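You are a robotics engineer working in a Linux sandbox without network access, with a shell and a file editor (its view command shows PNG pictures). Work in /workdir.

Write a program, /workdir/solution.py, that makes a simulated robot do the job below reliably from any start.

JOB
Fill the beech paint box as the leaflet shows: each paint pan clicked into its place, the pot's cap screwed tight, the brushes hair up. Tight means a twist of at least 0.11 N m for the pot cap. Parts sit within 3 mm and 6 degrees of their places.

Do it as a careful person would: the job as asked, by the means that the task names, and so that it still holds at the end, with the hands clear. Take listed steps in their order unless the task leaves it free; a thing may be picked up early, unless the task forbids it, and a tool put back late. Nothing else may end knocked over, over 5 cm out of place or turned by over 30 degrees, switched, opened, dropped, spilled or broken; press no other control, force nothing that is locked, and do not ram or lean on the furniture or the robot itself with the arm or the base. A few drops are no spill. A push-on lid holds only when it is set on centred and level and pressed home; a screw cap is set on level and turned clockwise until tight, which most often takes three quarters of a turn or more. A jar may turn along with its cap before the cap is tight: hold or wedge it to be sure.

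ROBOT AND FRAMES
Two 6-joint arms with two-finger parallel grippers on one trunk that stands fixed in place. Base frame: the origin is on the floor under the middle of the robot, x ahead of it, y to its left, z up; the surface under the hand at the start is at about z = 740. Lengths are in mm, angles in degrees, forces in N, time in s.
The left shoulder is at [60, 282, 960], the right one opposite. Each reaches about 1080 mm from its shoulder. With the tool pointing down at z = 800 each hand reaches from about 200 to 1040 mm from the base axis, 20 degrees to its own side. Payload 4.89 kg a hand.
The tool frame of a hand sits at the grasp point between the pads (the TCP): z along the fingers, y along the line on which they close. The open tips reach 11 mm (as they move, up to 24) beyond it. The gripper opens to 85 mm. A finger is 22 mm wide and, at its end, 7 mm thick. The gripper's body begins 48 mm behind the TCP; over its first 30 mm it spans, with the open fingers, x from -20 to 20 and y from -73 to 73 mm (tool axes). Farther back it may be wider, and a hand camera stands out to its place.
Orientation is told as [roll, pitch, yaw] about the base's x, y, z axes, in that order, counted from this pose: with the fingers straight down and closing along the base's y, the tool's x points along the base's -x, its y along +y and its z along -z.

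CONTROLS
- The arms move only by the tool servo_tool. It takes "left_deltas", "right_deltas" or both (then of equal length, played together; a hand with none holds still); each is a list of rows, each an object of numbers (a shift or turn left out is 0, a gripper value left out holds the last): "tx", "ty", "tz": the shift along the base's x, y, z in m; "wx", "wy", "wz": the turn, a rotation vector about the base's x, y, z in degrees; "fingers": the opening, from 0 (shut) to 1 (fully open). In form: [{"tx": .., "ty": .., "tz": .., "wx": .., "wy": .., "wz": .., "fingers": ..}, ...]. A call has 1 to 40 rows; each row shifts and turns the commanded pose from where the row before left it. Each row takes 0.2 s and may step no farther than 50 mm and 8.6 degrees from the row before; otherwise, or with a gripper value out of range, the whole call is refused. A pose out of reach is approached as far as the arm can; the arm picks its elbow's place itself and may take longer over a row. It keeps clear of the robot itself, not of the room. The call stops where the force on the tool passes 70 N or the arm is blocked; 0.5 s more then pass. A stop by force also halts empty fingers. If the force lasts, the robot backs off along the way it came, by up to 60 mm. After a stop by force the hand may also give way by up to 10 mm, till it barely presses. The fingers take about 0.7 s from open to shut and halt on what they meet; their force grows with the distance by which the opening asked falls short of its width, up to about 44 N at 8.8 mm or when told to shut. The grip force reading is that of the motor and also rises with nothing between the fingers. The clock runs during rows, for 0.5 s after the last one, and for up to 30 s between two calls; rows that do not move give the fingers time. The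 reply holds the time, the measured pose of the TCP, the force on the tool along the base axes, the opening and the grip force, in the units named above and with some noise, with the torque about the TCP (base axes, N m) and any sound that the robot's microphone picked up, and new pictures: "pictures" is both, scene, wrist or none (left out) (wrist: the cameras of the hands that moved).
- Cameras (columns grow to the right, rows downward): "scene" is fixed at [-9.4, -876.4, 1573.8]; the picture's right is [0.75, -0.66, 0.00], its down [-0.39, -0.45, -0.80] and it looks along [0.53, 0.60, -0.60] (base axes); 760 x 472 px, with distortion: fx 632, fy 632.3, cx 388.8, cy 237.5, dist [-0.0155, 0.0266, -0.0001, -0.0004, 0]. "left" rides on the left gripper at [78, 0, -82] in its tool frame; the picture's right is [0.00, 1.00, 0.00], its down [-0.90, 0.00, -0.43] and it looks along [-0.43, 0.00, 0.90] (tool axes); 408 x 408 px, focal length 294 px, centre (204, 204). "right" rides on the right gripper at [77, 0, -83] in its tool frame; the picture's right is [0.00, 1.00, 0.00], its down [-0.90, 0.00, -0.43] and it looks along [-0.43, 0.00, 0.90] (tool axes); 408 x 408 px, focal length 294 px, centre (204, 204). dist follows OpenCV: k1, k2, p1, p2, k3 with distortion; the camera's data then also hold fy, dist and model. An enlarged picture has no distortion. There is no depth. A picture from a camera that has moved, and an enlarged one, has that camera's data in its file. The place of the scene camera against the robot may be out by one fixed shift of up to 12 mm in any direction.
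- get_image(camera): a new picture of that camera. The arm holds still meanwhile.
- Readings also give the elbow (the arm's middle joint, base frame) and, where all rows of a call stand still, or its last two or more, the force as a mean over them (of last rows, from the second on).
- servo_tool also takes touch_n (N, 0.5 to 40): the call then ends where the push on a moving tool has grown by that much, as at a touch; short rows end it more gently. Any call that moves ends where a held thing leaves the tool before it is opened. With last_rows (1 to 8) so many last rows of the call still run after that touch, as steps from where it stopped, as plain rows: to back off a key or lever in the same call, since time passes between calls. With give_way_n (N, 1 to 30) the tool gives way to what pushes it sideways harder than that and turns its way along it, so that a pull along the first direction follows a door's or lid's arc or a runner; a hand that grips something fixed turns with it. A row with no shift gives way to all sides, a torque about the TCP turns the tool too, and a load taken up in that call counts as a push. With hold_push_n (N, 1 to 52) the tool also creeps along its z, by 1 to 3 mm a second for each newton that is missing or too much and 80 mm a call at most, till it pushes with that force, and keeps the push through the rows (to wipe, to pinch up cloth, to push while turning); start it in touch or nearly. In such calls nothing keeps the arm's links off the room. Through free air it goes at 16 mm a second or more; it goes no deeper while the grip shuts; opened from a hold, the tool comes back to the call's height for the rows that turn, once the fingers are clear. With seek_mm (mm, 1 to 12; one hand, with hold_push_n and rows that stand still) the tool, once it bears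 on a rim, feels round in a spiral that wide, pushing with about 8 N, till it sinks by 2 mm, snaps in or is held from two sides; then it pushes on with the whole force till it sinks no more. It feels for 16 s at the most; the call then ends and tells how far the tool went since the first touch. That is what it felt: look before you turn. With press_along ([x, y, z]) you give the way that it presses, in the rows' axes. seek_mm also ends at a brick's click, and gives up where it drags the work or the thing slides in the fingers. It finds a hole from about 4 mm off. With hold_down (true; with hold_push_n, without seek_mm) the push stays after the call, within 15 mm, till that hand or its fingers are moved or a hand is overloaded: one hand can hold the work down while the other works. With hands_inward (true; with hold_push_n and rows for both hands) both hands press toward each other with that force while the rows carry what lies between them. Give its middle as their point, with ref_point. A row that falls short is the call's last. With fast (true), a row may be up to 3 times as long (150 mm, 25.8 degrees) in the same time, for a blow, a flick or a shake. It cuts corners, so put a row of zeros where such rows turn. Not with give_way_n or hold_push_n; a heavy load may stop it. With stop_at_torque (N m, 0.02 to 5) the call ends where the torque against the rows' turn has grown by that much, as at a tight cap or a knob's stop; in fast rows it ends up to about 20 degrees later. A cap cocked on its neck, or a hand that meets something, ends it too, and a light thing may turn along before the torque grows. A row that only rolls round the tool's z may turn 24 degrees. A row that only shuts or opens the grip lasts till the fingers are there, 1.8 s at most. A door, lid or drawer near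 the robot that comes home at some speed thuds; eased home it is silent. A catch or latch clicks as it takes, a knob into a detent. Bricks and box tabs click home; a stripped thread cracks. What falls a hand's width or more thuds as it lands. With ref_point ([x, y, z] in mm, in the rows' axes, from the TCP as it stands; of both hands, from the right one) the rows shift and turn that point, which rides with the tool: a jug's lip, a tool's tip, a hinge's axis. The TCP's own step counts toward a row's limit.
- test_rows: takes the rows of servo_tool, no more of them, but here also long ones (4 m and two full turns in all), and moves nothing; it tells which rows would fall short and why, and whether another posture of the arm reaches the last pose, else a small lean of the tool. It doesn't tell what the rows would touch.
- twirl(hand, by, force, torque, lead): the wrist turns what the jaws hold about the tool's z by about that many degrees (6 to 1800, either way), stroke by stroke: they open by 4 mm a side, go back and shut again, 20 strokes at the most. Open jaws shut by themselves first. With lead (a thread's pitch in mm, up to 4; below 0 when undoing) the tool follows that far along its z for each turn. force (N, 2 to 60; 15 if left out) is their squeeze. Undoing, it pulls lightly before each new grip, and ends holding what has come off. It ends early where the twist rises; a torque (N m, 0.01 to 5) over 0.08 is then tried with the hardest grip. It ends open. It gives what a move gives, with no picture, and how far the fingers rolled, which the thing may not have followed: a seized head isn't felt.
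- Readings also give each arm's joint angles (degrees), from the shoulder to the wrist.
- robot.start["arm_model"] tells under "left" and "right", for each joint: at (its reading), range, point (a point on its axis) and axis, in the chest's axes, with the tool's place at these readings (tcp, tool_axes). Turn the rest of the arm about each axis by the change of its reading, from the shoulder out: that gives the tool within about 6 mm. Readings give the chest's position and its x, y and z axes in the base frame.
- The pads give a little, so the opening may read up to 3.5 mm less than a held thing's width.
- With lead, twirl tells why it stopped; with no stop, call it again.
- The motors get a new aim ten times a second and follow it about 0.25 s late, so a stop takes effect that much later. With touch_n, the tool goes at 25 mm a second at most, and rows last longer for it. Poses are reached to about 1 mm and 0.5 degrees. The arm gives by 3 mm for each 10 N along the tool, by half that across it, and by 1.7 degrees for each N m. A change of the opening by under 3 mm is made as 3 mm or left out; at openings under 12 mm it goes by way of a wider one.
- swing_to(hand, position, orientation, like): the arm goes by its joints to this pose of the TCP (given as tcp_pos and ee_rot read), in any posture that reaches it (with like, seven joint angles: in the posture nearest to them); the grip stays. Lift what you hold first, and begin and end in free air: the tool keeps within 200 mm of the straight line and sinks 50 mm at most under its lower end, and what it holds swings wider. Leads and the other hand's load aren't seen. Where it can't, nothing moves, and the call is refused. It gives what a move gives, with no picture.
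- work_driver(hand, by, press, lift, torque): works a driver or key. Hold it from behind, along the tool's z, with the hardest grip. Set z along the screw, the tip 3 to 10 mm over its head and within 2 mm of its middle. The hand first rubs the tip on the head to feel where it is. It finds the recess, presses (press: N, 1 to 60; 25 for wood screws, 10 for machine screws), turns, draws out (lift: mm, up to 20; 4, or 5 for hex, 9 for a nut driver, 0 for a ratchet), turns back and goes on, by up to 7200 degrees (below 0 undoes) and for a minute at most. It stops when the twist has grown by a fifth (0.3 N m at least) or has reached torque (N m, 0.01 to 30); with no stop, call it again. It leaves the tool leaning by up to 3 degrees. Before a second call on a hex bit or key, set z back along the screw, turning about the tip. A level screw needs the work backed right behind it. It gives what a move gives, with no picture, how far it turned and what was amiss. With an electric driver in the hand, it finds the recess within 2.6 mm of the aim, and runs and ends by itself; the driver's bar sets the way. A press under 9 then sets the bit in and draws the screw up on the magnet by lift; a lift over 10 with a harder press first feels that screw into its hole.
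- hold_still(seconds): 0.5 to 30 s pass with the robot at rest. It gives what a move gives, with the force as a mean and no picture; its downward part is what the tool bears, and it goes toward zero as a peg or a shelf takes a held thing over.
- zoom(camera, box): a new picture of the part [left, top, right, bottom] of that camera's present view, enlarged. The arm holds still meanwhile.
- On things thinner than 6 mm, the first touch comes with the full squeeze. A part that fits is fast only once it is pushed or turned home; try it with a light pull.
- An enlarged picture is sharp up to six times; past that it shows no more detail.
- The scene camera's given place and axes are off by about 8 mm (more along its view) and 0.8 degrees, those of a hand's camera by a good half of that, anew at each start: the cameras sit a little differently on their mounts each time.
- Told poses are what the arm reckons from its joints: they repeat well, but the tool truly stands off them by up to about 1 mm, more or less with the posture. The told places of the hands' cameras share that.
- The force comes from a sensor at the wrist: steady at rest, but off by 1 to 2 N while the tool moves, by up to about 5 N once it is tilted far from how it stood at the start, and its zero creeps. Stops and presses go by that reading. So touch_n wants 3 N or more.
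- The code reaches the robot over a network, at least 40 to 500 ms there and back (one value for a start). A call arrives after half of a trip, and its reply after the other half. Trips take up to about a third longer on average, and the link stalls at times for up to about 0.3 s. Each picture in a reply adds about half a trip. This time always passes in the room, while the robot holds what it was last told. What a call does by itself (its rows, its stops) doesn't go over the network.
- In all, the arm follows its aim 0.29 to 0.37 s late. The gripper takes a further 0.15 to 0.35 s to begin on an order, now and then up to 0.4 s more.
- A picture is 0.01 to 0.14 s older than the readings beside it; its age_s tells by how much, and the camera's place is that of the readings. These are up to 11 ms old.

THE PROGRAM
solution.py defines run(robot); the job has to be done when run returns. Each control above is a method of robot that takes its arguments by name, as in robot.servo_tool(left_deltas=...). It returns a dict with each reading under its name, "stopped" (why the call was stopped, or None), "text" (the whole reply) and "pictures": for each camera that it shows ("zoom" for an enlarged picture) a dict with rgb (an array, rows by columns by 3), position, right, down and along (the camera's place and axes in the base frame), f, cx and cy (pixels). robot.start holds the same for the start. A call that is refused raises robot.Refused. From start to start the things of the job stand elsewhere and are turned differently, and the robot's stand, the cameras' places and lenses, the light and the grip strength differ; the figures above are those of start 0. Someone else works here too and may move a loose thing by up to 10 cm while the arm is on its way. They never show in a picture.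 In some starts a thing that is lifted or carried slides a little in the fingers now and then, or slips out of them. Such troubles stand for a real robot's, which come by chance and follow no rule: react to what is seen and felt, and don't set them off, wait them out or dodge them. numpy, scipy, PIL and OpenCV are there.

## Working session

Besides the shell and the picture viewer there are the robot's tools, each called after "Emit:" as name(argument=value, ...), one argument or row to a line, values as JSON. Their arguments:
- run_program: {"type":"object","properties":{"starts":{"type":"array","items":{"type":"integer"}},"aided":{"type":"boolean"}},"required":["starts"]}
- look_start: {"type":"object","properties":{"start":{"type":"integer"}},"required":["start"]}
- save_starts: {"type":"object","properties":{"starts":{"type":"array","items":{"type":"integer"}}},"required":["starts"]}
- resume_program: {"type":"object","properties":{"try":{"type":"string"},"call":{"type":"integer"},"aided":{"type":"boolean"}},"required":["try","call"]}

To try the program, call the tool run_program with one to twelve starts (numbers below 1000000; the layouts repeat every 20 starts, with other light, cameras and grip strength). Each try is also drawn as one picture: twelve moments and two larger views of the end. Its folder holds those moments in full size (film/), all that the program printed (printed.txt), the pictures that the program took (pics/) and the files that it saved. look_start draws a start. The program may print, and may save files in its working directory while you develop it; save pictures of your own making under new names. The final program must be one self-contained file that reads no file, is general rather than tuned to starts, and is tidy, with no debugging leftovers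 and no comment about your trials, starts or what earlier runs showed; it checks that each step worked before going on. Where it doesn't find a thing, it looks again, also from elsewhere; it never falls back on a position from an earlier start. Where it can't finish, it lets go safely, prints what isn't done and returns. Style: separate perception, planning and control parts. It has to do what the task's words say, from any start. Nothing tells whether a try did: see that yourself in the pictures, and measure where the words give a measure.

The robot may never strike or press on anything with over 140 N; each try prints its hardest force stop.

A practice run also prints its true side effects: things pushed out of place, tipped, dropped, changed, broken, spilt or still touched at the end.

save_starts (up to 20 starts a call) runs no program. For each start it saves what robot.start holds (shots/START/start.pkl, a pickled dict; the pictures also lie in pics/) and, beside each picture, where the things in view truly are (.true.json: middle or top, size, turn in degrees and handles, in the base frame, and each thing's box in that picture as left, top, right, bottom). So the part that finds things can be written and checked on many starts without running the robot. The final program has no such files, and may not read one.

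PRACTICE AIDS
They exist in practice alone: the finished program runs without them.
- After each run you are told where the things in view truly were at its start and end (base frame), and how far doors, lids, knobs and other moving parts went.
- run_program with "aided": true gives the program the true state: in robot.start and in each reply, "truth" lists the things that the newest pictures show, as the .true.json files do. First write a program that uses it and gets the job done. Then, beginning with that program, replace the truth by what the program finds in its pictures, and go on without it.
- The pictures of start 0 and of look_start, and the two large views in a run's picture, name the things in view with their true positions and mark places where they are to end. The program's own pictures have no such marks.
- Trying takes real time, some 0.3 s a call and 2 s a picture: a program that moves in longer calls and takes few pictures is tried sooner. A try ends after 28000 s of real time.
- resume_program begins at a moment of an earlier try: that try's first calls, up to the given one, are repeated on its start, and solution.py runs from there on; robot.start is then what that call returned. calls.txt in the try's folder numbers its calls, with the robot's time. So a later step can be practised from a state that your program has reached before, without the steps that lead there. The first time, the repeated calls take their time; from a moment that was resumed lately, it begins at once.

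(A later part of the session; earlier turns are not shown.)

```bash
cd /workdir; cat dev/p4*.py
```

```text
# ======================================================================================
# Planning
# ======================================================================================

class Kinematics:
    """One arm's joints, from the model that the robot tells."""

    def __init__(self, start, side):
        model = start["arm_model"][side]
        chest = frame(start["chest position"], np.array(start["chest axes"]).T)
        self.live = np.array([np.any(axis) for axis in model["axis"]])
        self.zero = np.array(model["at"])[self.live]
        self.low, self.high = np.array(model["range"])[self.live].T
        self.points = apply(chest, model["point"])[self.live]
        self.axes = unit(np.array(model["axis"])[self.live] @ chest[:3, :3].T)
        tool_axes = Rotation.from_matrix(np.array(model["tool_axes"]).T).as_matrix()
        self.tool = chest @ frame(model["tcp"], tool_axes)

    def forward(self, joints):
        """The tool's pose, and a point on each joint's axis with its direction."""
        turn, shift = np.eye(3), np.zeros(3)
        points, axes = np.empty((6, 3)), np.empty((6, 3))
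        for i, angle in enumerate(joints - self.zero):
            points[i], axes[i] = turn @ self.points[i] + shift, turn @ self.axes[i]
            turn = turn @ rot(self.axes[i] * angle)
            shift = points[i] - turn @ self.points[i]
        return frame(shift, turn) @ self.tool, points, axes

    def follow(self, pose, joints):
        """The joint angles for a pose, carried on from nearby ones; None if out of reach."""
        joints = joints.copy()
        for _ in range(40):
            tool, points, axes = self.forward(joints)
            error = np.r_[(pose[:3, 3] - tool[:3, 3]) / 300,
                          np.radians(rotvec(pose[:3, :3] @ tool[:3, :3].T))]
            if np.abs(error).max() < 5e-4:
                return joints
            jacobian = np.r_[np.cross(axes, tool[:3, 3] - points).T / 300, axes.T]
            step = np.degrees(np.linalg.solve(jacobian.T @ jacobian + 1e-5 * np.eye(6),
                                              jacobian.T @ error))
            joints += step * min(1.0, 25 / np.abs(step).max())
            joints[2] = max(joints[2], self.low[2])
        return None

    def solve(self, pose):
        """The joint angles for a pose in the arm's usual posture; None if out of reach."""
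        joints = self.zero.copy()
        tool = self.forward(joints)[0]
        heading = rotvec(self.roll_between(tool, pose))[2]
        joints[5] += heading * np.sign(self.axes[5] @ self.tool[:3, 2])
        joints = self.follow(pose, joints)
        if joints is None:
            return None
        joints[5] = (joints[5] + 180) % 360 - 180
        return joints

    @staticmethod
    def roll_between(a, b):
        """The part of the turn from pose a to pose b that is a roll about the tool's z."""
        local = a[:3, :3].T @ b[:3, :3]
        roll = np.arctan2(local[1, 0] - local[0, 1], local[0, 0] + local[1, 1])
        return rot(Z * np.degrees(roll))

    def slack(self, joints):
        """How far the joints stay from their ends and from a straight elbow or wrist.

        At some rolls the gripper meets the forearm before the wrist is fully bent.
        """
        if joints is None:
            return -np.inf
        ends = np.minimum(joints - self.low, self.high - joints)
        bend = np.interp(joints[5] % 180, (12, 26, 78, 130), (168, 146, 146, 168))
        return min(ends.min(), joints[2] - 12, joints[4] - 12, 168 - joints[4],
                   3 * (bend - joints[4]))


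def skin_of(corners, spacing):
    """Points all over the block that holds these corners."""
    spans = list(zip(corners.min(0), corners.max(0)))
    points = block(*[np.linspace(a, b, int(np.ceil((b - a) / spacing)) + 1) for a, b in spans])
    return points[(np.isclose(points, corners.min(0)) | np.isclose(points, corners.max(0))).any(1)]


@lru_cache(None)
def hand_skin(gap):
    """Points all over the hand, each with the distance that it has to keep from other things."""
    solids = hand_shape(gap).solids
    tips = np.vstack([skin_of(solid.corners, 6) for solid in solids[:4]])
    rest = np.vstack([skin_of(solid.corners, 12) for solid in solids[4:]]
                     + [skin_of(corners, 12) for corners in WRIST]
                     + [lathe(*[(40, z) for z in range(-170, -94, 15)], count=16)])
    return np.vstack([tips, rest]), np.r_[np.full(len(tips), 1.0), np.full(len(rest), 5.0)]


def arm_points(kinematics, joints):
    """Points along the wrist and the forearm, which are some 55 mm thick around them."""
    tool, points, _ = kinematics.forward(joints)
    spine = [apply(tool, -170 * Z), apply(tool, -242 * Z), points[4], points[3], points[2]]
    return np.vstack([np.linspace(a, b, 4) for a, b in zip(spine, spine[1:])])


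def arm_bodies(kinematics, joints, gap, margin):
    """The whole arm, as something to keep clear of."""
    tool, points, _ = kinematics.forward(joints)
    spine = [apply(tool, -140 * Z), apply(tool, -242 * Z), *points[4:0:-1]]
    ball = unit(block(*[(-1, 0, 1)] * 3))
    links = [Solid(np.vstack([a + radius * ball, b + radius * ball]))
             for a, b, radius in zip(spine, spine[1:], (50, 62, 62, 65, 80))]
    wrist = [Solid(apply(tool, corners)) for corners in WRIST]
    return [(Shape("arm", links + wrist), frame(), margin), (hand_shape(round(gap)), tool, margin)]


def room_for(world, kinematics, pose, joints, gap, bodies, load=None):
    """The room left around the arm, the hand and its load (points in the tool frame)."""
    points, margins = hand_skin(round(gap))
    if load is not None:
        points, margins = np.vstack([points, load]), np.r_[margins, np.ones(len(load))]
    links = arm_points(kinematics, joints)
    return world.room(np.vstack([apply(pose, points), links]),
                      np.r_[margins, np.full(len(links), 58.0)], bodies)


def reachable(world, arm, pose, gap, bodies, rise=0.0):
    """The joints and the room at a pose that the arm can take, and rise or back off from."""
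    kinematics, joints = arm.kinematics, arm.kinematics.solve(pose)
    if kinematics.slack(joints) < 9 or any(alike(pose, other, 65, 12) for other in arm.barred):
        return None
    aways = [shifted(pose, way * part) for way in (Z, -pose[:3, 2])
             for part in (rise / 3, rise) if rise]
    if any(kinematics.slack(kinematics.follow(away, joints)) < 7 for away in aways[1::2]):
        return None
    room = min(room_for(world, kinematics, each, joints, gap, bodies + arm.neighbour)
               for each in (pose, *aways))
    return (joints, room) if room > 0 else None


def outreach(arm, point):
    """How far the point lies over on the other arm's side."""
    return max(0.0, -point[1] if arm.side == "left" else point[1])


# ---- Paths -------------------------------------------------------------------------------

EMPTY_STEP, LOADED_STEP, ROW_TURN = 45.0, 28.0, 8.0


def line(start, end, step=EMPTY_STEP):
    """Poses from after the start up to the end, each within a row of the one before."""
    shift, turn = end[:3, 3] - start[:3, 3], rotvec(end @ inverse(start))
    count = max(1, int(np.ceil(max(norm(shift) / step, norm(turn) / ROW_TURN))))
    return [frame(start[:3, 3] + shift * part, rot(turn * part) @ start[:3, :3])
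            for part in np.arange(1, count + 1) / count]


def crossing(kinematics, corners, ends, joints, step):
    """Poses along the corners, turning from one end to the other as the joints would."""
    lengths = np.r_[0, np.cumsum(norm(np.diff(corners, axis=0)) + 1e-6)]
    turns = [kinematics.forward(angles)[0][:3, :3] for angles in np.linspace(*joints, 13)]
    turns[0], turns[-1] = (end[:3, :3] for end in ends)
    swept = np.r_[0, np.cumsum([norm(rotvec(b @ a.T)) + 1e-6 for a, b in zip(turns, turns[1:])])]
    count = int(np.ceil(max(lengths[-1] / step, swept[-1] / ROW_TURN)))
    shares = np.arange(1, count + 1) / count
    rotations = Slerp(swept / swept[-1], Rotation.from_matrix(turns))(shares).as_matrix()
    places = np.array([np.interp(shares * lengths[-1], lengths, axis) for axis in corners.T]).T
    return [frame(place, rotation) for place, rotation in zip(places, rotations)]


def routes(world, kinematics, ends, joints, step):
    """Paths up, across and down to the end; the lowest and straightest come first."""
    a, b = (pose[:3, 3] for pose in ends)
    back = min(a[0], b[0], world.leaflet[0, 3] if world.leaflet is not None else np.inf)
    detours = [[]] + [[(max(420, back - extra), y) for y in ys] for extra in (0, 90, 200)
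                      for ys in ([(a[1] + b[1]) / 2], [a[1], b[1]])]
    choices = product((0, 30, 70, 130, 200), enumerate(detours))
    for lift, (_, detour) in sorted(choices, key=lambda choice: choice[0] + 35 * choice[1][0]):
        height = min(a[2], b[2]) + lift
        tops = [shifted(pose, Z * max(0, height - pose[2, 3])) for pose in ends]
        corners = np.array([tops[0][:3, 3], *[(x, y, height) for x, y in detour], tops[1][:3, 3]])
        path = crossing(kinematics, corners, ends, joints, step)
        if height > a[2] + 1:
            path = line(ends[0], tops[0], step) + [tops[0]] + path
        if height > b[2] + 1:
            path = path + [tops[1]] + line(tops[1], ends[1], step)
        yield path


def plan_path(world, kinematics, start, joints, end, gap, bodies, load=None):
    """The first route that keeps clear of everything; from a tight start it has to lead away."""
    def room(pose, angles):
        return room_for(world, kinematics, pose, angles, gap, bodies, load)

    def is_clear(path):
        angles = joints
        for before, pose in zip([start, *path], path):
            angles = kinematics.follow(pose, angles)
            if kinematics.slack(angles) < min(3, kinematics.slack(joints) - 10):
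                return False
            for each in line(before, pose, 23):
                if room(each, angles) < min(needed, at_first + norm((each - start)[:3, 3]) / 5):
                    return False
        return True

    last = kinematics.solve(end)
    if kinematics.slack(last) < 3:
        return None
    at_first = room(start, joints) - 2
    needed = np.clip(min(at_first, room(end, last) - 2), -1, 10)
    step = EMPTY_STEP if load is None else LOADED_STEP
    return next(filter(is_clear, routes(world, kinematics, (start, end), (joints, last), step)),
                None)


def free_roll(world, arm, cap, step):
    """Poses that turn the hand about the cap's axis, as far as the wrist and the room allow."""
    poses, joints, bodies = [], arm.joints, world.obstacles(cap, cap.base)
    for count in range(1, 80):
        pose = swivelled(arm.pose, cap.pose[:3, 3], Z * step * count)
        joints = arm.kinematics.follow(pose, joints)
        if arm.kinematics.slack(joints) < 4 or \
                room_for(world, arm.kinematics, pose, joints, arm.gap, bodies) < 0:
            break
        poses.append(pose)
    return poses


# ---- Grasps ------------------------------------------------------------------------------

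HOVER = 50.0


def styles(leans, asides=(0,), floors=(2.5,)):
    """Groups of (lean, shift aside, finger tips' height above the thing's bottom), best first."""
    return [sorted({(lean * a, aside * b, floor) for a, b in product((1, -1), (1, -1))})
            for floor, aside, lean in product(floors, asides, leans)]


PLAIN_STYLES = styles((0, 9))
LEANING_STYLES = styles((18, 28))
AWKWARD_STYLES = styles((0, 9, 18, 28), (0, 6), (2.2, 5, 7))
BRUSH_STYLES = styles((18, 27, 36), floors=(-5, 2))
LYING_BRUSH_STYLES = styles((0, 18, 35), (0, 18, 34), (2, 4))


@dataclass
class Transfer:
    """One way to carry a thing: the arm, the tool's pose in the thing's frame, and the goal."""
    arm: object
    hold: np.ndarray
    width: float
    goal: np.ndarray
    home: bool

    @property
    def opening(self):
        return self.width + (11 if self.home else 7)


def closing_axes(shape, ups):
    """The directions along which the jaws can hold the thing with either of these sides up."""
    if abs(ups[0] @ ups[1]) < 0.5:
        axes = [np.cross(*ups)]
    elif ups[0][2] and not shape.period:
        axes = [rot(Z * yaw) @ X for yaw in range(0, 180, 30)]
    else:
        axes = [axis for axis in np.eye(3) if axis @ ups[0] == 0 and axis @ shape.size < 60]
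    return [sign * axis for axis in axes for sign in (1, -1)]


@lru_cache(None)
def flank(shape, closing):
    """The points of the shape that a pad closing along this direction can touch."""
    solid = shape.solids[0]
    points = block(*map(np.arange, solid.corners.min(0) + 0.3, solid.corners.max(0)))
    points = points[solid.distance(points) < 0]
    return points[points @ closing > (points @ closing).max() - 0.6]


def holds(shape, ups, place_floor, style):
    """The tool's poses in the thing's frame that suit both its sides up, with the widths held."""
    lean, aside, pick_floor = style
    point = shape.centre if shape.grasp is None else shape.grasp
    tips_over = ups[0] @ ups[1] < 0.5 and not shape.slender
    for closing in closing_axes(shape, ups):
        along = rot(closing * lean) @ -unit(ups[0] + ups[1])
        if shape.slender and abs(along[2]) > 0.6:
            continue
        across, options = np.cross(closing, along), []
        for shift in range(-12, 13, 2) if tips_over else [aside]:
            tip = point + across * shift
            tip += along * min(8.0, *[
                (tip @ up - shape.bottom(up) - 11 * abs(across @ up) - floor) / -(along @ up)
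                for up, floor in zip(ups, (pick_floor, place_floor))])
            touched = flank(shape, tuple(closing.round(3))) - tip
            touched = touched[(touched @ along < 0) & (abs(touched @ across) < 11)]
            options.append((len(touched), tip, touched))
        count, tip, touched = max(options, key=first)
        if count and norm(np.ptp(touched, axis=0)) > 5:
            width = np.ptp(shape.corners @ closing)
            yield frame(tip - along * tip_reach(width), np.c_[across, closing, along]), width


class Planner:
    """Chooses the arm and the hold for the next thing to be done with a thing."""

    def __init__(self, world, arms, thing):
        self.world, self.arms, self.thing = world, arms, thing
        self.others, self.known = world.obstacles(thing), {}

    def once(self, question, arm, tool, gap):
        """The answer to a question about a pose of the hand; it is worked out only once."""
        key = question, arm, round(gap), *np.round(tool[:3] * [100, 100, 100, 3]).ravel()
            self.known[key] = question(arm, tool, gap)

    def joints(self, arm, tool, gap):
        found = reachable(self.world, arm, tool, gap, self.others, HOVER)
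        return found and found[0]

    def box_in_view(self, arm, tool, gap):
        """The length of the box's edges that the camera sees from a little above this pose."""
        view = arm.wide.seen_from(shifted(tool, Z * (self.thing.depth + 15)), gap)
        bodies = [view.hand, *self.world.parts(self.thing)]
        return visible_edges(view, BOX, self.world.box, bodies)[3].sum()

    def ranked(self, pose, grips, goals, home):
        """The transfers that these holds allow, the handiest and best seen first."""
        options, shape, screens = [], self.thing.shape, self.world.screens(self.thing)
        for arm, (hold, width), goal in product(self.arms, grips, goals):
            if home and (goal @ hold @ arm.eye.mount)[2, 2] > -0.5:
                continue
            transfer = Transfer(arm, hold, width, goal, home)
            pick = self.once(self.joints, arm, pose @ hold, transfer.opening)
            if pick is None:
                continue
            place = self.once(self.joints, arm, goal @ hold, width + shape.spare)
            if place is None:
                continue
            view = self.once(self.box_in_view, arm, goal @ hold, width) if home else np.inf
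            unseen = hidden((pose @ hold @ arm.eye.mount)[:3, 3],
                            apply(pose, shape.face), screens).mean()
            slack = min(map(arm.kinematics.slack, (pick, place)))
            cost = (abs(pick - place).max() + abs(pick - arm.joints).max() / 2
                    + 8 * max(0, 30 - slack) + outreach(arm, pose[:3, 3]) / 2 - 80 * arm.busy
                    + max(0, 350 - view) + 400 * unseen + 8 * abs(width - shape.size[1]))
            options.append((cost, transfer))
        return [transfer for _, transfer in sorted(options, key=first)]

    def has_path(self, pose, transfer):
        arm = transfer.arm
        start, end = (shifted(each @ transfer.hold, Z * HOVER) for each in (pose, transfer.goal))
        load = apply(inverse(transfer.hold), skin_of(self.thing.shape.corners, 12))
        return plan_path(self.world, arm.kinematics, start, arm.kinematics.solve(start), end,
                         transfer.width, self.others + arm.neighbour, load) is not None

    def transfers(self, pose, goals, floor, groups, home):
        """The best few for each group of styles; a standing brush is taken from any side."""
        shape, ups = self.thing.shape, [upward(pose)]
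        if shape.slender and ups[0][2]:
            ups = [rot(Z * yaw) @ X for yaw in range(0, 360, 20)]
        for group in groups:
            grips = [grip for up, style in product(ups, group)
                     for grip in holds(shape, (up, upward(goals[0])), floor, style)]
            yield from self.ranked(pose, grips, goals, home)[:4]

    def homeward(self, pose, groups):
        """The transfers from this pose into the thing's place."""
        thing, home = self.thing, self.world.home(self.thing)
        goals = [home @ turned(Z * yaw) for yaw in range(0, 360, thing.shape.period or 20)]
        if thing.shape.slender:
            return self.transfers(pose, goals, 0, BRUSH_STYLES, True)
        if tilt_of(pose) > 1:
            return iter(())
        return self.transfers(pose, goals, 5.5 if thing.base else thing.depth + 1.7, groups, True)

    def free_places(self, xs, ys, bodies):
        """Those of these places on the table that have room around them."""
        reach = self.thing.shape.radius + 45
        around = np.vstack([circle(radius, 8, count=16) for radius in np.linspace(0, reach, 5)])
        return [place for place in block(xs, ys, [self.world.table])
                if self.world.distances(around + place, bodies).min() > 6]

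    def next_up(self, pose):
        """The side to have up after a quarter turn toward the way that it is taken home."""
        return X if self.thing.shape.slender or upward(pose)[2] < -0.5 else Z

    def rests(self, place, up):
        return [self.thing.shape.resting(up, place, yaw) for yaw in range(0, 360, 30)]

    def leads_on(self, pose, place):
        """Whether the next step would be easy from this pose at that place."""
        up = self.next_up(pose)
        if up @ upward(pose) > 0.5:
            return any(self.homeward(pose, PLAIN_STYLES))
        return any(self.transfers(pose, self.rests(place, up), 2.2, PLAIN_STYLES, False))

    def relays(self, up):
        """The transfers to a free place that both arms reach, to lie there with this side up."""
        shape, pose = self.thing.shape, self.thing.pose
        if shape.slender and upward(pose)[2]:
            return
        places = self.free_places(range(380, 700, 30), range(-330, 331, 30), self.others)
        places.sort(key=lambda place: norm(place - pose[:3, 3]) + abs(place[1])
                    + 1.5 * norm(place - self.world.box[:3, 3]))
        for place in places[:36:6]:
            goals = [goal for goal in self.rests(place, up) if self.leads_on(goal, place)]
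            if goals:
                groups = LYING_BRUSH_STYLES if shape.slender else AWKWARD_STYLES
                yield from self.transfers(pose, goals, 2.2, groups, False)

    def carry(self, afresh=False):
        """Straight home if that is easy; else, or to start afresh, by way of a free place."""
        pose = self.thing.pose
        direct, relays = self.homeward(pose, PLAIN_STYLES), self.relays(self.next_up(pose))
        ways = chain(*((relays, direct) if afresh else (direct, relays)),
                     self.homeward(pose, LEANING_STYLES), self.relays(upward(pose)))
        return next(chain(filter(partial(self.has_path, pose), ways), self.drags()), None)

    def drags(self):
        """Ways to draw a thing that is hemmed in toward more room, with shut fingers on its top."""
        shape, pose = self.thing.shape, self.thing.pose
        outline = apply(pose, skin_of(shape.corners, 8))
        top = outline[:, 2] = apply(pose, shape.corners)[:, 2].max()
        way = max(circle(35, 0, count=24), key=lambda way: sum(
            self.world.distances(outline + way * part, self.others).mean() for part in (0.2, 0.5, 1)))
        for ahead, lean in product((0, 6), (0, 15, 30)):
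            tip = np.r_[shape.middle(pose)[:2], top + 6] + unit(way) * ahead
            tools = [frame(tip, rot(np.cross(Z, unit(way)) * lean))
                     @ hand_pose(Z * tip_reach(0), yaw=yaw) for yaw in range(0, 360, 30)]
            yield from self.ranked(pose, [(inverse(pose) @ tool, 0) for tool in tools],
                                   [shifted(pose, way)], False)

    def put_back(self, arm):
        """Where the held thing came from or, if the box may be there, the nearest free place."""
        world, shape, source = self.world, self.thing.shape, arm.source
        bodies, middle = self.others + [(BOX, world.box, world.box_doubt)], shape.middle(source)
        if world.box_doubt and world.distances(middle[None] + 30 * Z, bodies[-1:]) < 30:
            places = self.free_places(range(380, 800, 30), range(-480, 481, 30), bodies)
            for place in sorted(places, key=lambda place: norm(place - middle)):
                pose = shape.lowered(shifted(source, place - middle), world.table)
                if reachable(world, arm, shifted(pose @ inverse(arm.held), 5 * Z), OPEN,
                             bodies, HOVER):
                    return pose
        return source

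    def regrip(self):
        """A hold on the thing where it stands."""
        pose = self.thing.pose
        return next(self.transfers(pose, [pose], 5.5, PLAIN_STYLES, False), None)

    def righting(self):
        """A hold on a brush as it should stand, with the jaws closing against its lean."""
        home = self.world.home(self.thing)
        lean = unit((inverse(home) @ self.thing.pose)[:3, 2] * [1, 1, 0])
        for aside in (0, 20, -20, 35, -35, 50, -50):
            grips = [grip for way in (90, -90) for style in chain(*BRUSH_STYLES) for grip in
                     holds(self.thing.shape, (rot(Z * (way + aside)) @ lean, Z), 0, style)]
            for transfer in self.ranked(home, grips, [home], True):
                return transfer
        return None

    def press(self):
        """A pose of the shut fingers just above the thing."""
        pose, above = self.thing.pose, self.thing.shape.size[2] + tip_reach(0) + 6
        grips = [(hand_pose(Z * above, yaw=yaw), 0) for yaw in range(0, 360, 90)]
        return next(iter(self.ranked(pose, grips, [pose], False)), None)


# ---- Viewpoints --------------------------------------------------------------------------

def hand_pose(position, roll=0.0, pitch=0.0, yaw=0.0):
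    turn = Rotation.from_euler("xyz", [roll, pitch, yaw], degrees=True).as_matrix()
    return frame(position, turn @ FINGERS_DOWN)


def viewpoints(world, arm, target, distance):
    """Safe poses, with their joints, that have the target a little above the picture's middle."""
    bodies, found = world.obstacles(), []
    for roll, pitch, yaw in product((-20, 0, 20), (0, 25, 42), range(-140, 141, 35)):
        pose = turned(Z * yaw) @ hand_pose((0, 0, 0), roll, pitch)
        pose = shifted(pose, target - apply(pose @ arm.eye.mount, unit(Z - 0.12 * Y) * distance))
        reach = reachable(world, arm, pose, OPEN, bodies)
        if reach and reach[1] > 20:
            found.append((pose, reach[0]))
    return found


def spread_out(arm, options, count, difference):
    """That many of the viewpoints: the nearest one, and those most unlike the ones before."""
    chosen = sorted(options, key=lambda option: abs(option[1] - arm.joints).max())[:1]
    while 0 < len(chosen) < min(count, len(options)):
        chosen.append(max(options, key=lambda option: min(
            difference(option, other) for other in chosen)))
    return chosen


def calibration_viewpoints(world, arm, count):
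    """Poses over the box that are turned far from each other, in the order of the wrist's roll."""
    def difference(a, b):
        return min(90, norm(rotvec(a[0] @ inverse(b[0])))) \
            + 2 * angle_between(a[0][:3, 2], b[0][:3, 2])

    chosen = spread_out(arm, viewpoints(world, arm, BOX.middle(world.box), 310), count, difference)
    return [pose for pose, _ in sorted(chosen, key=lambda option: option[1][5])]


def stereo_viewpoints(world, arms, target, distance):
    """An arm, and up to three poses from which it sees the target from different sides."""
    def difference(a, b):
        return min(45, angle_between(a[0][:3, :3] @ sight, b[0][:3, :3] @ sight)) \
            - abs(a[1] - b[1]).max() / 20

    options = []
    for arm in arms:
        sight = arm.eye.mount[:3, 2]
        views = spread_out(arm, viewpoints(world, arm, target, distance), 3, difference)
        worth = sum(difference(*pair) for pair in combinations(views, 2)) \
            + 25 * arm.busy - outreach(arm, target) / 6
        options.append((worth + 100 * len(views), arm, [pose for pose, _ in views]))
    return max(options, key=first)[1:]


USUAL_STOPS = ((590, 450, 25), (590, 150, 25), (690, 150, 0), (690, 450, 0))
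OTHER_STOPS = ((510, 560, 25), (510, 250, 25), (510, 40, 25),
               (780, 40, 0), (780, 300, 0), (720, 560, 0))


def overview_poses(side, stops):
    """High poses, given as x, y and pitch, from which a hand sees its half of the table."""
    sign = 1 if side == "left" else -1
    return [hand_pose((x, sign * y, 1045), pitch=pitch) for x, y, pitch in stops]


def parking_pose(side):
    return hand_pose((400, 480 if side == "left" else -480, 1020))


def parked_bodies(arm):
    return arm_bodies(arm.kinematics, arm.kinematics.solve(parking_pose(arm.side)), OPEN, 40.0)
```

```bash
cd /workdir; cat dev/p5*.py
```

```text
# ======================================================================================
# Control
# ======================================================================================

class Trouble(Exception):
    """A step did not work out; it may be tried again."""
    weight = 1


class Missing(Trouble):
    """A search has found nothing, which leaves little hope for the next one."""
    weight = 4


def lose(thing, reason):
    """Marks the thing as one that has to be looked for, and gives the trouble to raise."""
    thing.lost = True
    return Trouble(reason)


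def insist(action, tries=3):
    """Does the action, and again if it ends in trouble; the last trouble is passed on."""
    for _ in range(tries - 1):
        try:
            return action()
        except Trouble as trouble:
            print(f"Trying again, as {trouble}.")
    return action()


class Arm:
    """One arm with its gripper and camera."""

    def __init__(self, robot, side):
        self.robot, self.side = robot, side
        self.kinematics = Kinematics(robot.start, side)
        self.bias = frame()     # from the told pose to the one that the camera's place implies
        self.busy = True        # not parked
        self.neighbour = []     # the other arm, parked
        self.barred = []        # poses that it failed to get to
        self.table = None       # the table's height as this arm reckons it
        self.thing = None       # what it holds,
        self.held = None        # that thing's pose in the tool frame,
        self.source = None      # and where it was taken from
        self.heard = ""
        self.read(robot.start)
        picture = robot.start["pictures"][side]
        self.eye = Eye(inverse(self.pose) @ camera_pose(picture))
        self.wide = Picture(picture, self.eye, self.gap)

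    def read(self, reply):
        self.told = hand_pose(reply[self.side + "_tcp_pos"], *reply[self.side + "_ee_rot"])
        self.joints = np.array(reply[self.side + "_joint angles"])[self.kinematics.live]
        self.gap = reply[self.side + "_finger_gap"]
        self.stopped = reply["stopped"] or ""
        self.heard += str(reply.get("heard", ""))
        self.stands_at(self.told @ self.bias)

    def stands_at(self, pose):
        self.pose = pose
        if self.thing:
            self.thing.pose = pose @ self.held

    def hold(self, thing, pose):
        self.thing, self.held, thing.pose = thing, inverse(self.pose) @ pose, pose

    @property
    def load(self):
        """Points on what it holds, in the tool frame."""
        return apply(self.held, skin_of(self.thing.shape.corners, 12)) if self.thing else None

    def send(self, rows, **options):
        gap, thing = self.gap, self.thing
        try:
            self.read(self.robot.servo_tool(**{self.side + "_deltas": rows}, **options))
        except self.robot.Refused as refusal:
            raise Trouble(f"a move was refused ({refusal})") from refusal
        if thing and ("left the tool" in self.stopped or self.gap < gap - 4):
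            brief(self, 'slip')
            self.thing, thing.pose = None, thing.shape.lowered(thing.pose, self.table)
            raise lose(thing, "it slipped out of the fingers")

    def play(self, poses, gap=None, **options):
        """Sends the tool through the poses, until something stops it."""
        rows = []
        for before, after in zip([self.pose, *poses], poses):
            step = np.r_[(after[:3, 3] - before[:3, 3]) / 1000, rotvec(after @ inverse(before))]
            rows.append(dict(zip(("tx", "ty", "tz", "wx", "wy", "wz"), map(float, step))))
        if gap is not None:
            rows[len(rows) // 3]["fingers"] = float(gap / OPEN)
        for start in range(0, len(rows), 40):
            self.send(rows[start:start + 40], **options)
            if self.stopped:
                break

    def move(self, poses, gap=None):
        """Goes through the poses; if it doesn't get to the last one, it comes back."""
        path = [self.pose, *poses]
        self.play(poses, gap)
        if not alike(self.pose, path[-1], 8, 4):
            brief(self, 'missed'); log(self.joints, [l for l in self.reply['text'].splitlines() if 'reach' in l])
            self.barred.append(path[-1])
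            passed = path[int(np.argmin([norm(pose[:3, 3] - self.pose[:3, 3]) + 5 * norm(
                rotvec(pose @ inverse(self.pose))) for pose in path]))::-1]
            self.play(line(self.pose, passed[0]) + passed[1:])
            raise Trouble("the arm did not get where it was sent")

    def go(self, pose):
        self.move(line(self.pose, pose, LOADED_STEP))

    def rise(self, height):
        self.go(shifted(self.pose, Z * height))

    def feel(self, pose, force=4.0, step=4.0):
        """Goes slowly toward the pose; tells whether it met something."""
        self.play(line(self.pose, pose, step), touch_n=force)
        return bool(self.stopped)

    def feel_down(self, depth, force=4.0, step=3.0):
        return self.feel(shifted(self.pose, -Z * depth), force, step)

    def feel_round(self):
        """Lets a held thing that bears on a rim feel round for its seat."""
        self.send([{}] * 3, hold_push_n=8, seek_mm=2, press_along=[0, 0, -1])

    def push_down(self, force):
        """Pushes with that force for a moment, and then draws back."""
        self.send([{}] * 8, hold_push_n=force)
        brief(self, 'pressed')
        self.send([{"tz": 0.04}])

    def fingers(self, gap):
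        self.send([{"fingers": float(gap / OPEN)}])

    def let_go(self):
        spare, self.thing = self.thing.shape.spare if self.thing else 7, None
        self.fingers(self.gap + 2 + spare)
        self.go(self.pose @ frame(-Z * HOVER))

    def look(self, point=None, width=None):
        """A picture of the whole view, or of a field of that width around the point."""
        size = self.wide.size
        middle, half = size / 2, size[0] / 2
        if point is not None:
            local = apply(inverse(self.pose @ self.eye.mount @ self.eye.error), point)
            half = np.clip(self.wide.focus * width / 2 / local[2], half / 6, half)
            middle = np.clip(middle + self.wide.focus * local[:2] / local[2], half, size - half)
        box = [float(edge) for edge in (*(middle - half), *(middle + half))]
        picture = Picture(self.robot.zoom(camera=self.side, box=box)["pictures"]["zoom"],
                          self.eye, self.gap)
        self.bias = inverse(self.told) @ picture.tool
        self.stands_at(picture.tool)
        return picture


class Mover:
    """Takes the arms from place to place without touching anything."""

    def __init__(self, world, arms):
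        self.world, self.arms = world, arms
        for arm in arms:
            arm.neighbour = parked_bodies(self.other(arm))

    def other(self, arm):
        return self.arms[arm is self.arms[0]]

    def busy_first(self):
        return sorted(self.arms, key=lambda arm: not arm.busy)

    def travel(self, arm, pose, gap=None):
        other = self.other(arm)
        bodies = self.world.obstacles(arm.thing) + arm_bodies(
            other.kinematics, other.joints, other.gap, 25.0)
        path = plan_path(self.world, arm.kinematics, arm.pose, arm.joints, pose,
                         max(gap or 0, arm.gap), bodies, arm.load)
        if path is None:
            log('no path', arm.side, P6(arm.pose), arm.joints, P6(pose))
            arm.barred.append(pose)
            raise Trouble("there is no clear way for the arm")
        arm.busy = True
        arm.move(path, gap)

    def park(self, arm):
        if arm.busy:
            self.travel(arm, parking_pose(arm.side))
            arm.busy = False

    def send(self, arm, pose, gap=None):
        """Gets the other arm out of the way, and this one to the pose."""
        self.park(self.other(arm))
        self.travel(arm, pose, gap)

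    def tour(self, arm, poses):
        """Takes the open hand to each of the poses that it can get to, and halts there."""
        for pose in poses:
            try:
                self.send(arm, pose, OPEN)
            except Trouble:
                continue
            yield pose


class Scout:
    """Moves the cameras about to learn where everything is."""

    def __init__(self, world, mover):
        self.world, self.mover, self.arms = world, mover, mover.arms

    def sweep(self, *rounds):
        """Takes each arm in turn over its half of the table, with a picture from each stop."""
        for stops in rounds:
            for arm in self.mover.busy_first():
                poses = overview_poses(arm.side, stops)
                if apart(poses[-1], arm.pose) < apart(poses[0], arm.pose):
                    poses.reverse()
                for _ in self.mover.tour(arm, poses):
                    yield arm, arm.look()

    def survey(self):
        """Finds the box and the leaflet, calibrates both cameras and takes stock."""
        world, pictures = self.world, []
        for arm in self.arms:
            arm.go(hand_pose((*arm.pose[:2, 3], max(1045, arm.pose[2, 3]))))
        for stops in (USUAL_STOPS, OTHER_STOPS):
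            pictures += [picture for _, picture in self.sweep(stops)]
            for arm in self.arms:
                arm.eye.table_tint = table_tint(
                    [picture for picture in (arm.wide, *pictures) if picture.eye is arm.eye])
            world.box = find_box(pictures, world.table)
            world.leaflet = find_leaflet(pictures, world.table)
            if world.box is not None and world.leaflet is not None:
                break
        else:
            raise Trouble("the paint box or its leaflet is not to be seen")
        for arm in self.mover.busy_first():
            insist(partial(self.calibrate, arm))
        world.table = np.mean([arm.table for arm in self.arms])
        leaflet = find_leaflet(pictures, world.table)
        world.leaflet = world.leaflet if leaflet is None else leaflet
        self.take_stock()

    def view_box(self, arm):
        """Fits the box to what the arm sees from afar; None if it is not about where it was."""
        world, wide = self.world, arm.look()
        pose = box_from_afar(wide, world)
        pictures = [wide] + [arm.look(apply(pose, (x, 0, BOARD_TOP)), 190) for x in (-55, 55)]
        result = fit(pictures, BOX, pose, (1.5, 0.8, 0.5), (15, 15, 5, 1, 1, 4), world.parts())
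        result.tolerance = 0.6
        log('view_box', round(result.support, 2), P6(inverse(world.box) @ result.pose))
        if result.support > 0.65 and tilt_of(result.pose) < 0.6 * arm.eye.doubt + 0.3:
            return result
        return None

    def views_of_box(self, arm, count):
        """Fits of the box from up to that many sides; it is sought anew if it has been moved."""
        world = self.world
        for attempt, stops in enumerate((USUAL_STOPS, OTHER_STOPS, USUAL_STOPS)):
            poses = calibration_viewpoints(world, arm, count + attempt)
            results = [self.view_box(arm) for _ in self.mover.tour(arm, poses)]
            results = [result for result in results if result]
            if len(results) > 0.6 * count:
                world.move_box(level((*results[-1].pose[:2, 3], world.table),
                                     yaw_of(results[-1].pose)))
                return results
            box = find_box([picture for _, picture in self.sweep(stops)], world.table)
            if box is not None:
                world.move_box(box)
        raise Trouble("the paint box is not to be seen")

    def check_box(self):
        self.views_of_box(self.mover.busy_first()[0], 1)

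    def calibrate(self, arm):
        """Learns the camera's true mounting from views of the box, and its height by a touch."""
        world, results = self.world, self.views_of_box(arm, 5)
        views = [agreed_matches(result) for result in results]
        box, disagreement = calibrate(arm.eye, views, world.box, 3.0)
        log('calibrated', arm.side, round(disagreement, 1), P6(box), P6(arm.eye.error))
        if disagreement > 4:
            arm.eye.error, arm.eye.scale = frame(), 1.0
            raise Trouble("the views of the box do not agree")
        world.box = level(box[:3, 3], yaw_of(box))
        touched = level((*box[:2, 3], self.touch_board(arm)), yaw_of(box))
        if abs(touched[2, 3] - box[2, 3]) < 4:
            world.box = calibrate(arm.eye, views, touched, 0.4)[0]
        arm.table, arm.eye.doubt = world.box[2, 3], 1.5
        arm.eye.middle = finger_middle([result.matches[0].picture for result in results])
        log('touched', touched[2, 3], P6(world.box), P6(arm.eye.error), 'middle', arm.eye.middle)

    def touch_board(self, arm):
        """The table's height, from a touch of the shut fingers on the box's bare wood."""
        world, options = self.world, []
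        spot = apply(world.box, (47, -8, BOARD_TOP + tip_reach(0) + 40))
        for pose in [hand_pose(spot, yaw=yaw) for yaw in range(-150, 151, 30)]:
            found = reachable(world, arm, shifted(pose, -20 * Z), 0, world.obstacles(), HOVER)
            if found:
                options.append((abs(found[0] - arm.joints).max(), pose))
        if not options:
            return world.box[2, 3]
        self.mover.send(arm, min(options, key=first)[1], 0)
        arm.look()
        arm.feel_down(48, step=4)
        height = arm.pose[2, 3] - tip_reach(0) - BOARD_TOP
        arm.rise(HOVER)
        seen = fit([arm.look()], BOX, world.box, (3, 2, 1), (3, 3, 3, 0.5, 0.5, 1), world.parts())
        log('after touch', round(seen.support, 2), round(seen.length), P6(inverse(world.box) @ seen.pose))
        if seen.support < 0.6:
            raise Trouble("the box has been moved")
        return height

    def notice(self, arm, picture, things, bodies):
        """Zooms in on whatever in the picture the bodies don't explain, to see what it is."""
        found, shapes = [], [shape for shape in RESTING_UPS if not shape.slender]

        def keep(candidates):
            found.extend([seen for seen in candidates
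                          if seen.quality > 0.42 and assign([seen], things)][:1])

        for brush in [thing for thing in things if thing.shape.slender]:
            for middle, yaw in long_patches(picture, brush.tint, arm.table + BRUSH_HEIGHT, bodies):
                keep([recognise_brush(arm.look(middle, 200), brush, middle, yaw)])
        bodies = bodies + [seen.body for seen in found]
        for spot, size in strange_spots(picture, arm.table, bodies):
            if size < 90 and all(norm(seen.shape.middle(seen.pose) - spot) > 14 for seen in found):
                keep(recognise(arm.look(spot, 100), spot, shapes, arm.table))
        return found

    def take_stock(self):
        """Sweeps the table for all the things that are not yet in the box."""
        wanted, found = [thing for thing in self.world.things if not thing.done], []
        for thing in wanted:
            thing.lost = True
        for arm, picture in self.sweep(USUAL_STOPS, OTHER_STOPS):
            bodies = self.world.known_bodies() + [seen.body for seen in found]
            found += self.notice(arm, picture, wanted, bodies)
            if len(assign(found, wanted)) == len(wanted):
                break
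        for thing, seen in assign(found, wanted):
            thing.pose, thing.lost = seen.pose, thing.shape.slender
            log('stock', thing.name, round(seen.quality, 2), round(colour_gap(seen.tint, thing.tint), 1), thing.shape.middle(seen.pose))
        for thing in wanted:
            if thing.shape.slender and thing.pose is not None:
                self.examine(thing, thing.shape.middle(thing.pose), 20)

    def examine(self, thing, middle, reach):
        """Looks for the thing from three sides, within the reach of the point."""
        width = 2 * (reach + thing.shape.radius) + 20
        arm, poses = stereo_viewpoints(self.world, self.arms, middle, max(280, 1.1 * width))
        pictures = [arm.look(middle, width) for _ in self.mover.tour(arm, poses)]
        pose = locate(pictures, self.world, thing, middle, reach) if len(pictures) > 1 else None
        if pose is not None and reach > 20:
            thing.pose = pose
            self.examine(thing, thing.shape.middle(pose), 20)
        elif pose is not None:
            self.world.record(thing, pose)

    def likely_places(self, thing):
        """Points with a reach around them: its last place, strange spots, and the box."""
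        world, shape = self.world, thing.shape
        if thing.pose is not None:
            last = shape.middle(thing.pose)
            if world.near_home(thing):
                yield shape.middle(world.home(thing)), 20
            yield np.array([*last[:2], world.table + 18]), 105
        for arm, picture in self.sweep(USUAL_STOPS, OTHER_STOPS):
            for spot, size in strange_spots(picture, arm.table, world.known_bodies()):
                if 0.8 * shape.radius < size < 2.5 * shape.radius + 25:
                    yield spot, 60 if shape.slender else 20
        for x in (-60, 60):
            yield apply(world.box, (x, 0, BOARD_TOP)), 105

    def find(self, thing):
        """Looks for a thing that has been moved or dropped, or was not seen so far."""
        for middle, reach in self.likely_places(thing):
            log('find', thing.name, middle, reach)
            self.examine(thing, middle, reach)
            if not thing.lost:
                return
        raise Missing("it is nowhere to be seen")

    def inspect(self, things):
        """Looks at the box from three sides; a thing that isn't in its place is done no more."""
        world, pictures = self.world, []
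        for result in self.views_of_box(self.mover.busy_first()[0], 3):
            for matches in result.matches:
                matches.picture.told = world.box @ inverse(result.pose) @ matches.picture.told
                pictures.append(matches.picture)
        poses = {thing: pose_at_home(pictures, world, thing) for thing in things}
        right = [thing for thing, pose in poses.items()
                 if pose is not None and world.at_home(thing, pose)]
        for thing, pose in poses.items():
            if not any(thing in (each, each.base) for each in right):
                thing.done, thing.fast, thing.lost = False, False, True
                if pose is not None and world.in_hole(thing, pose):
                    world.record(thing, pose)
```

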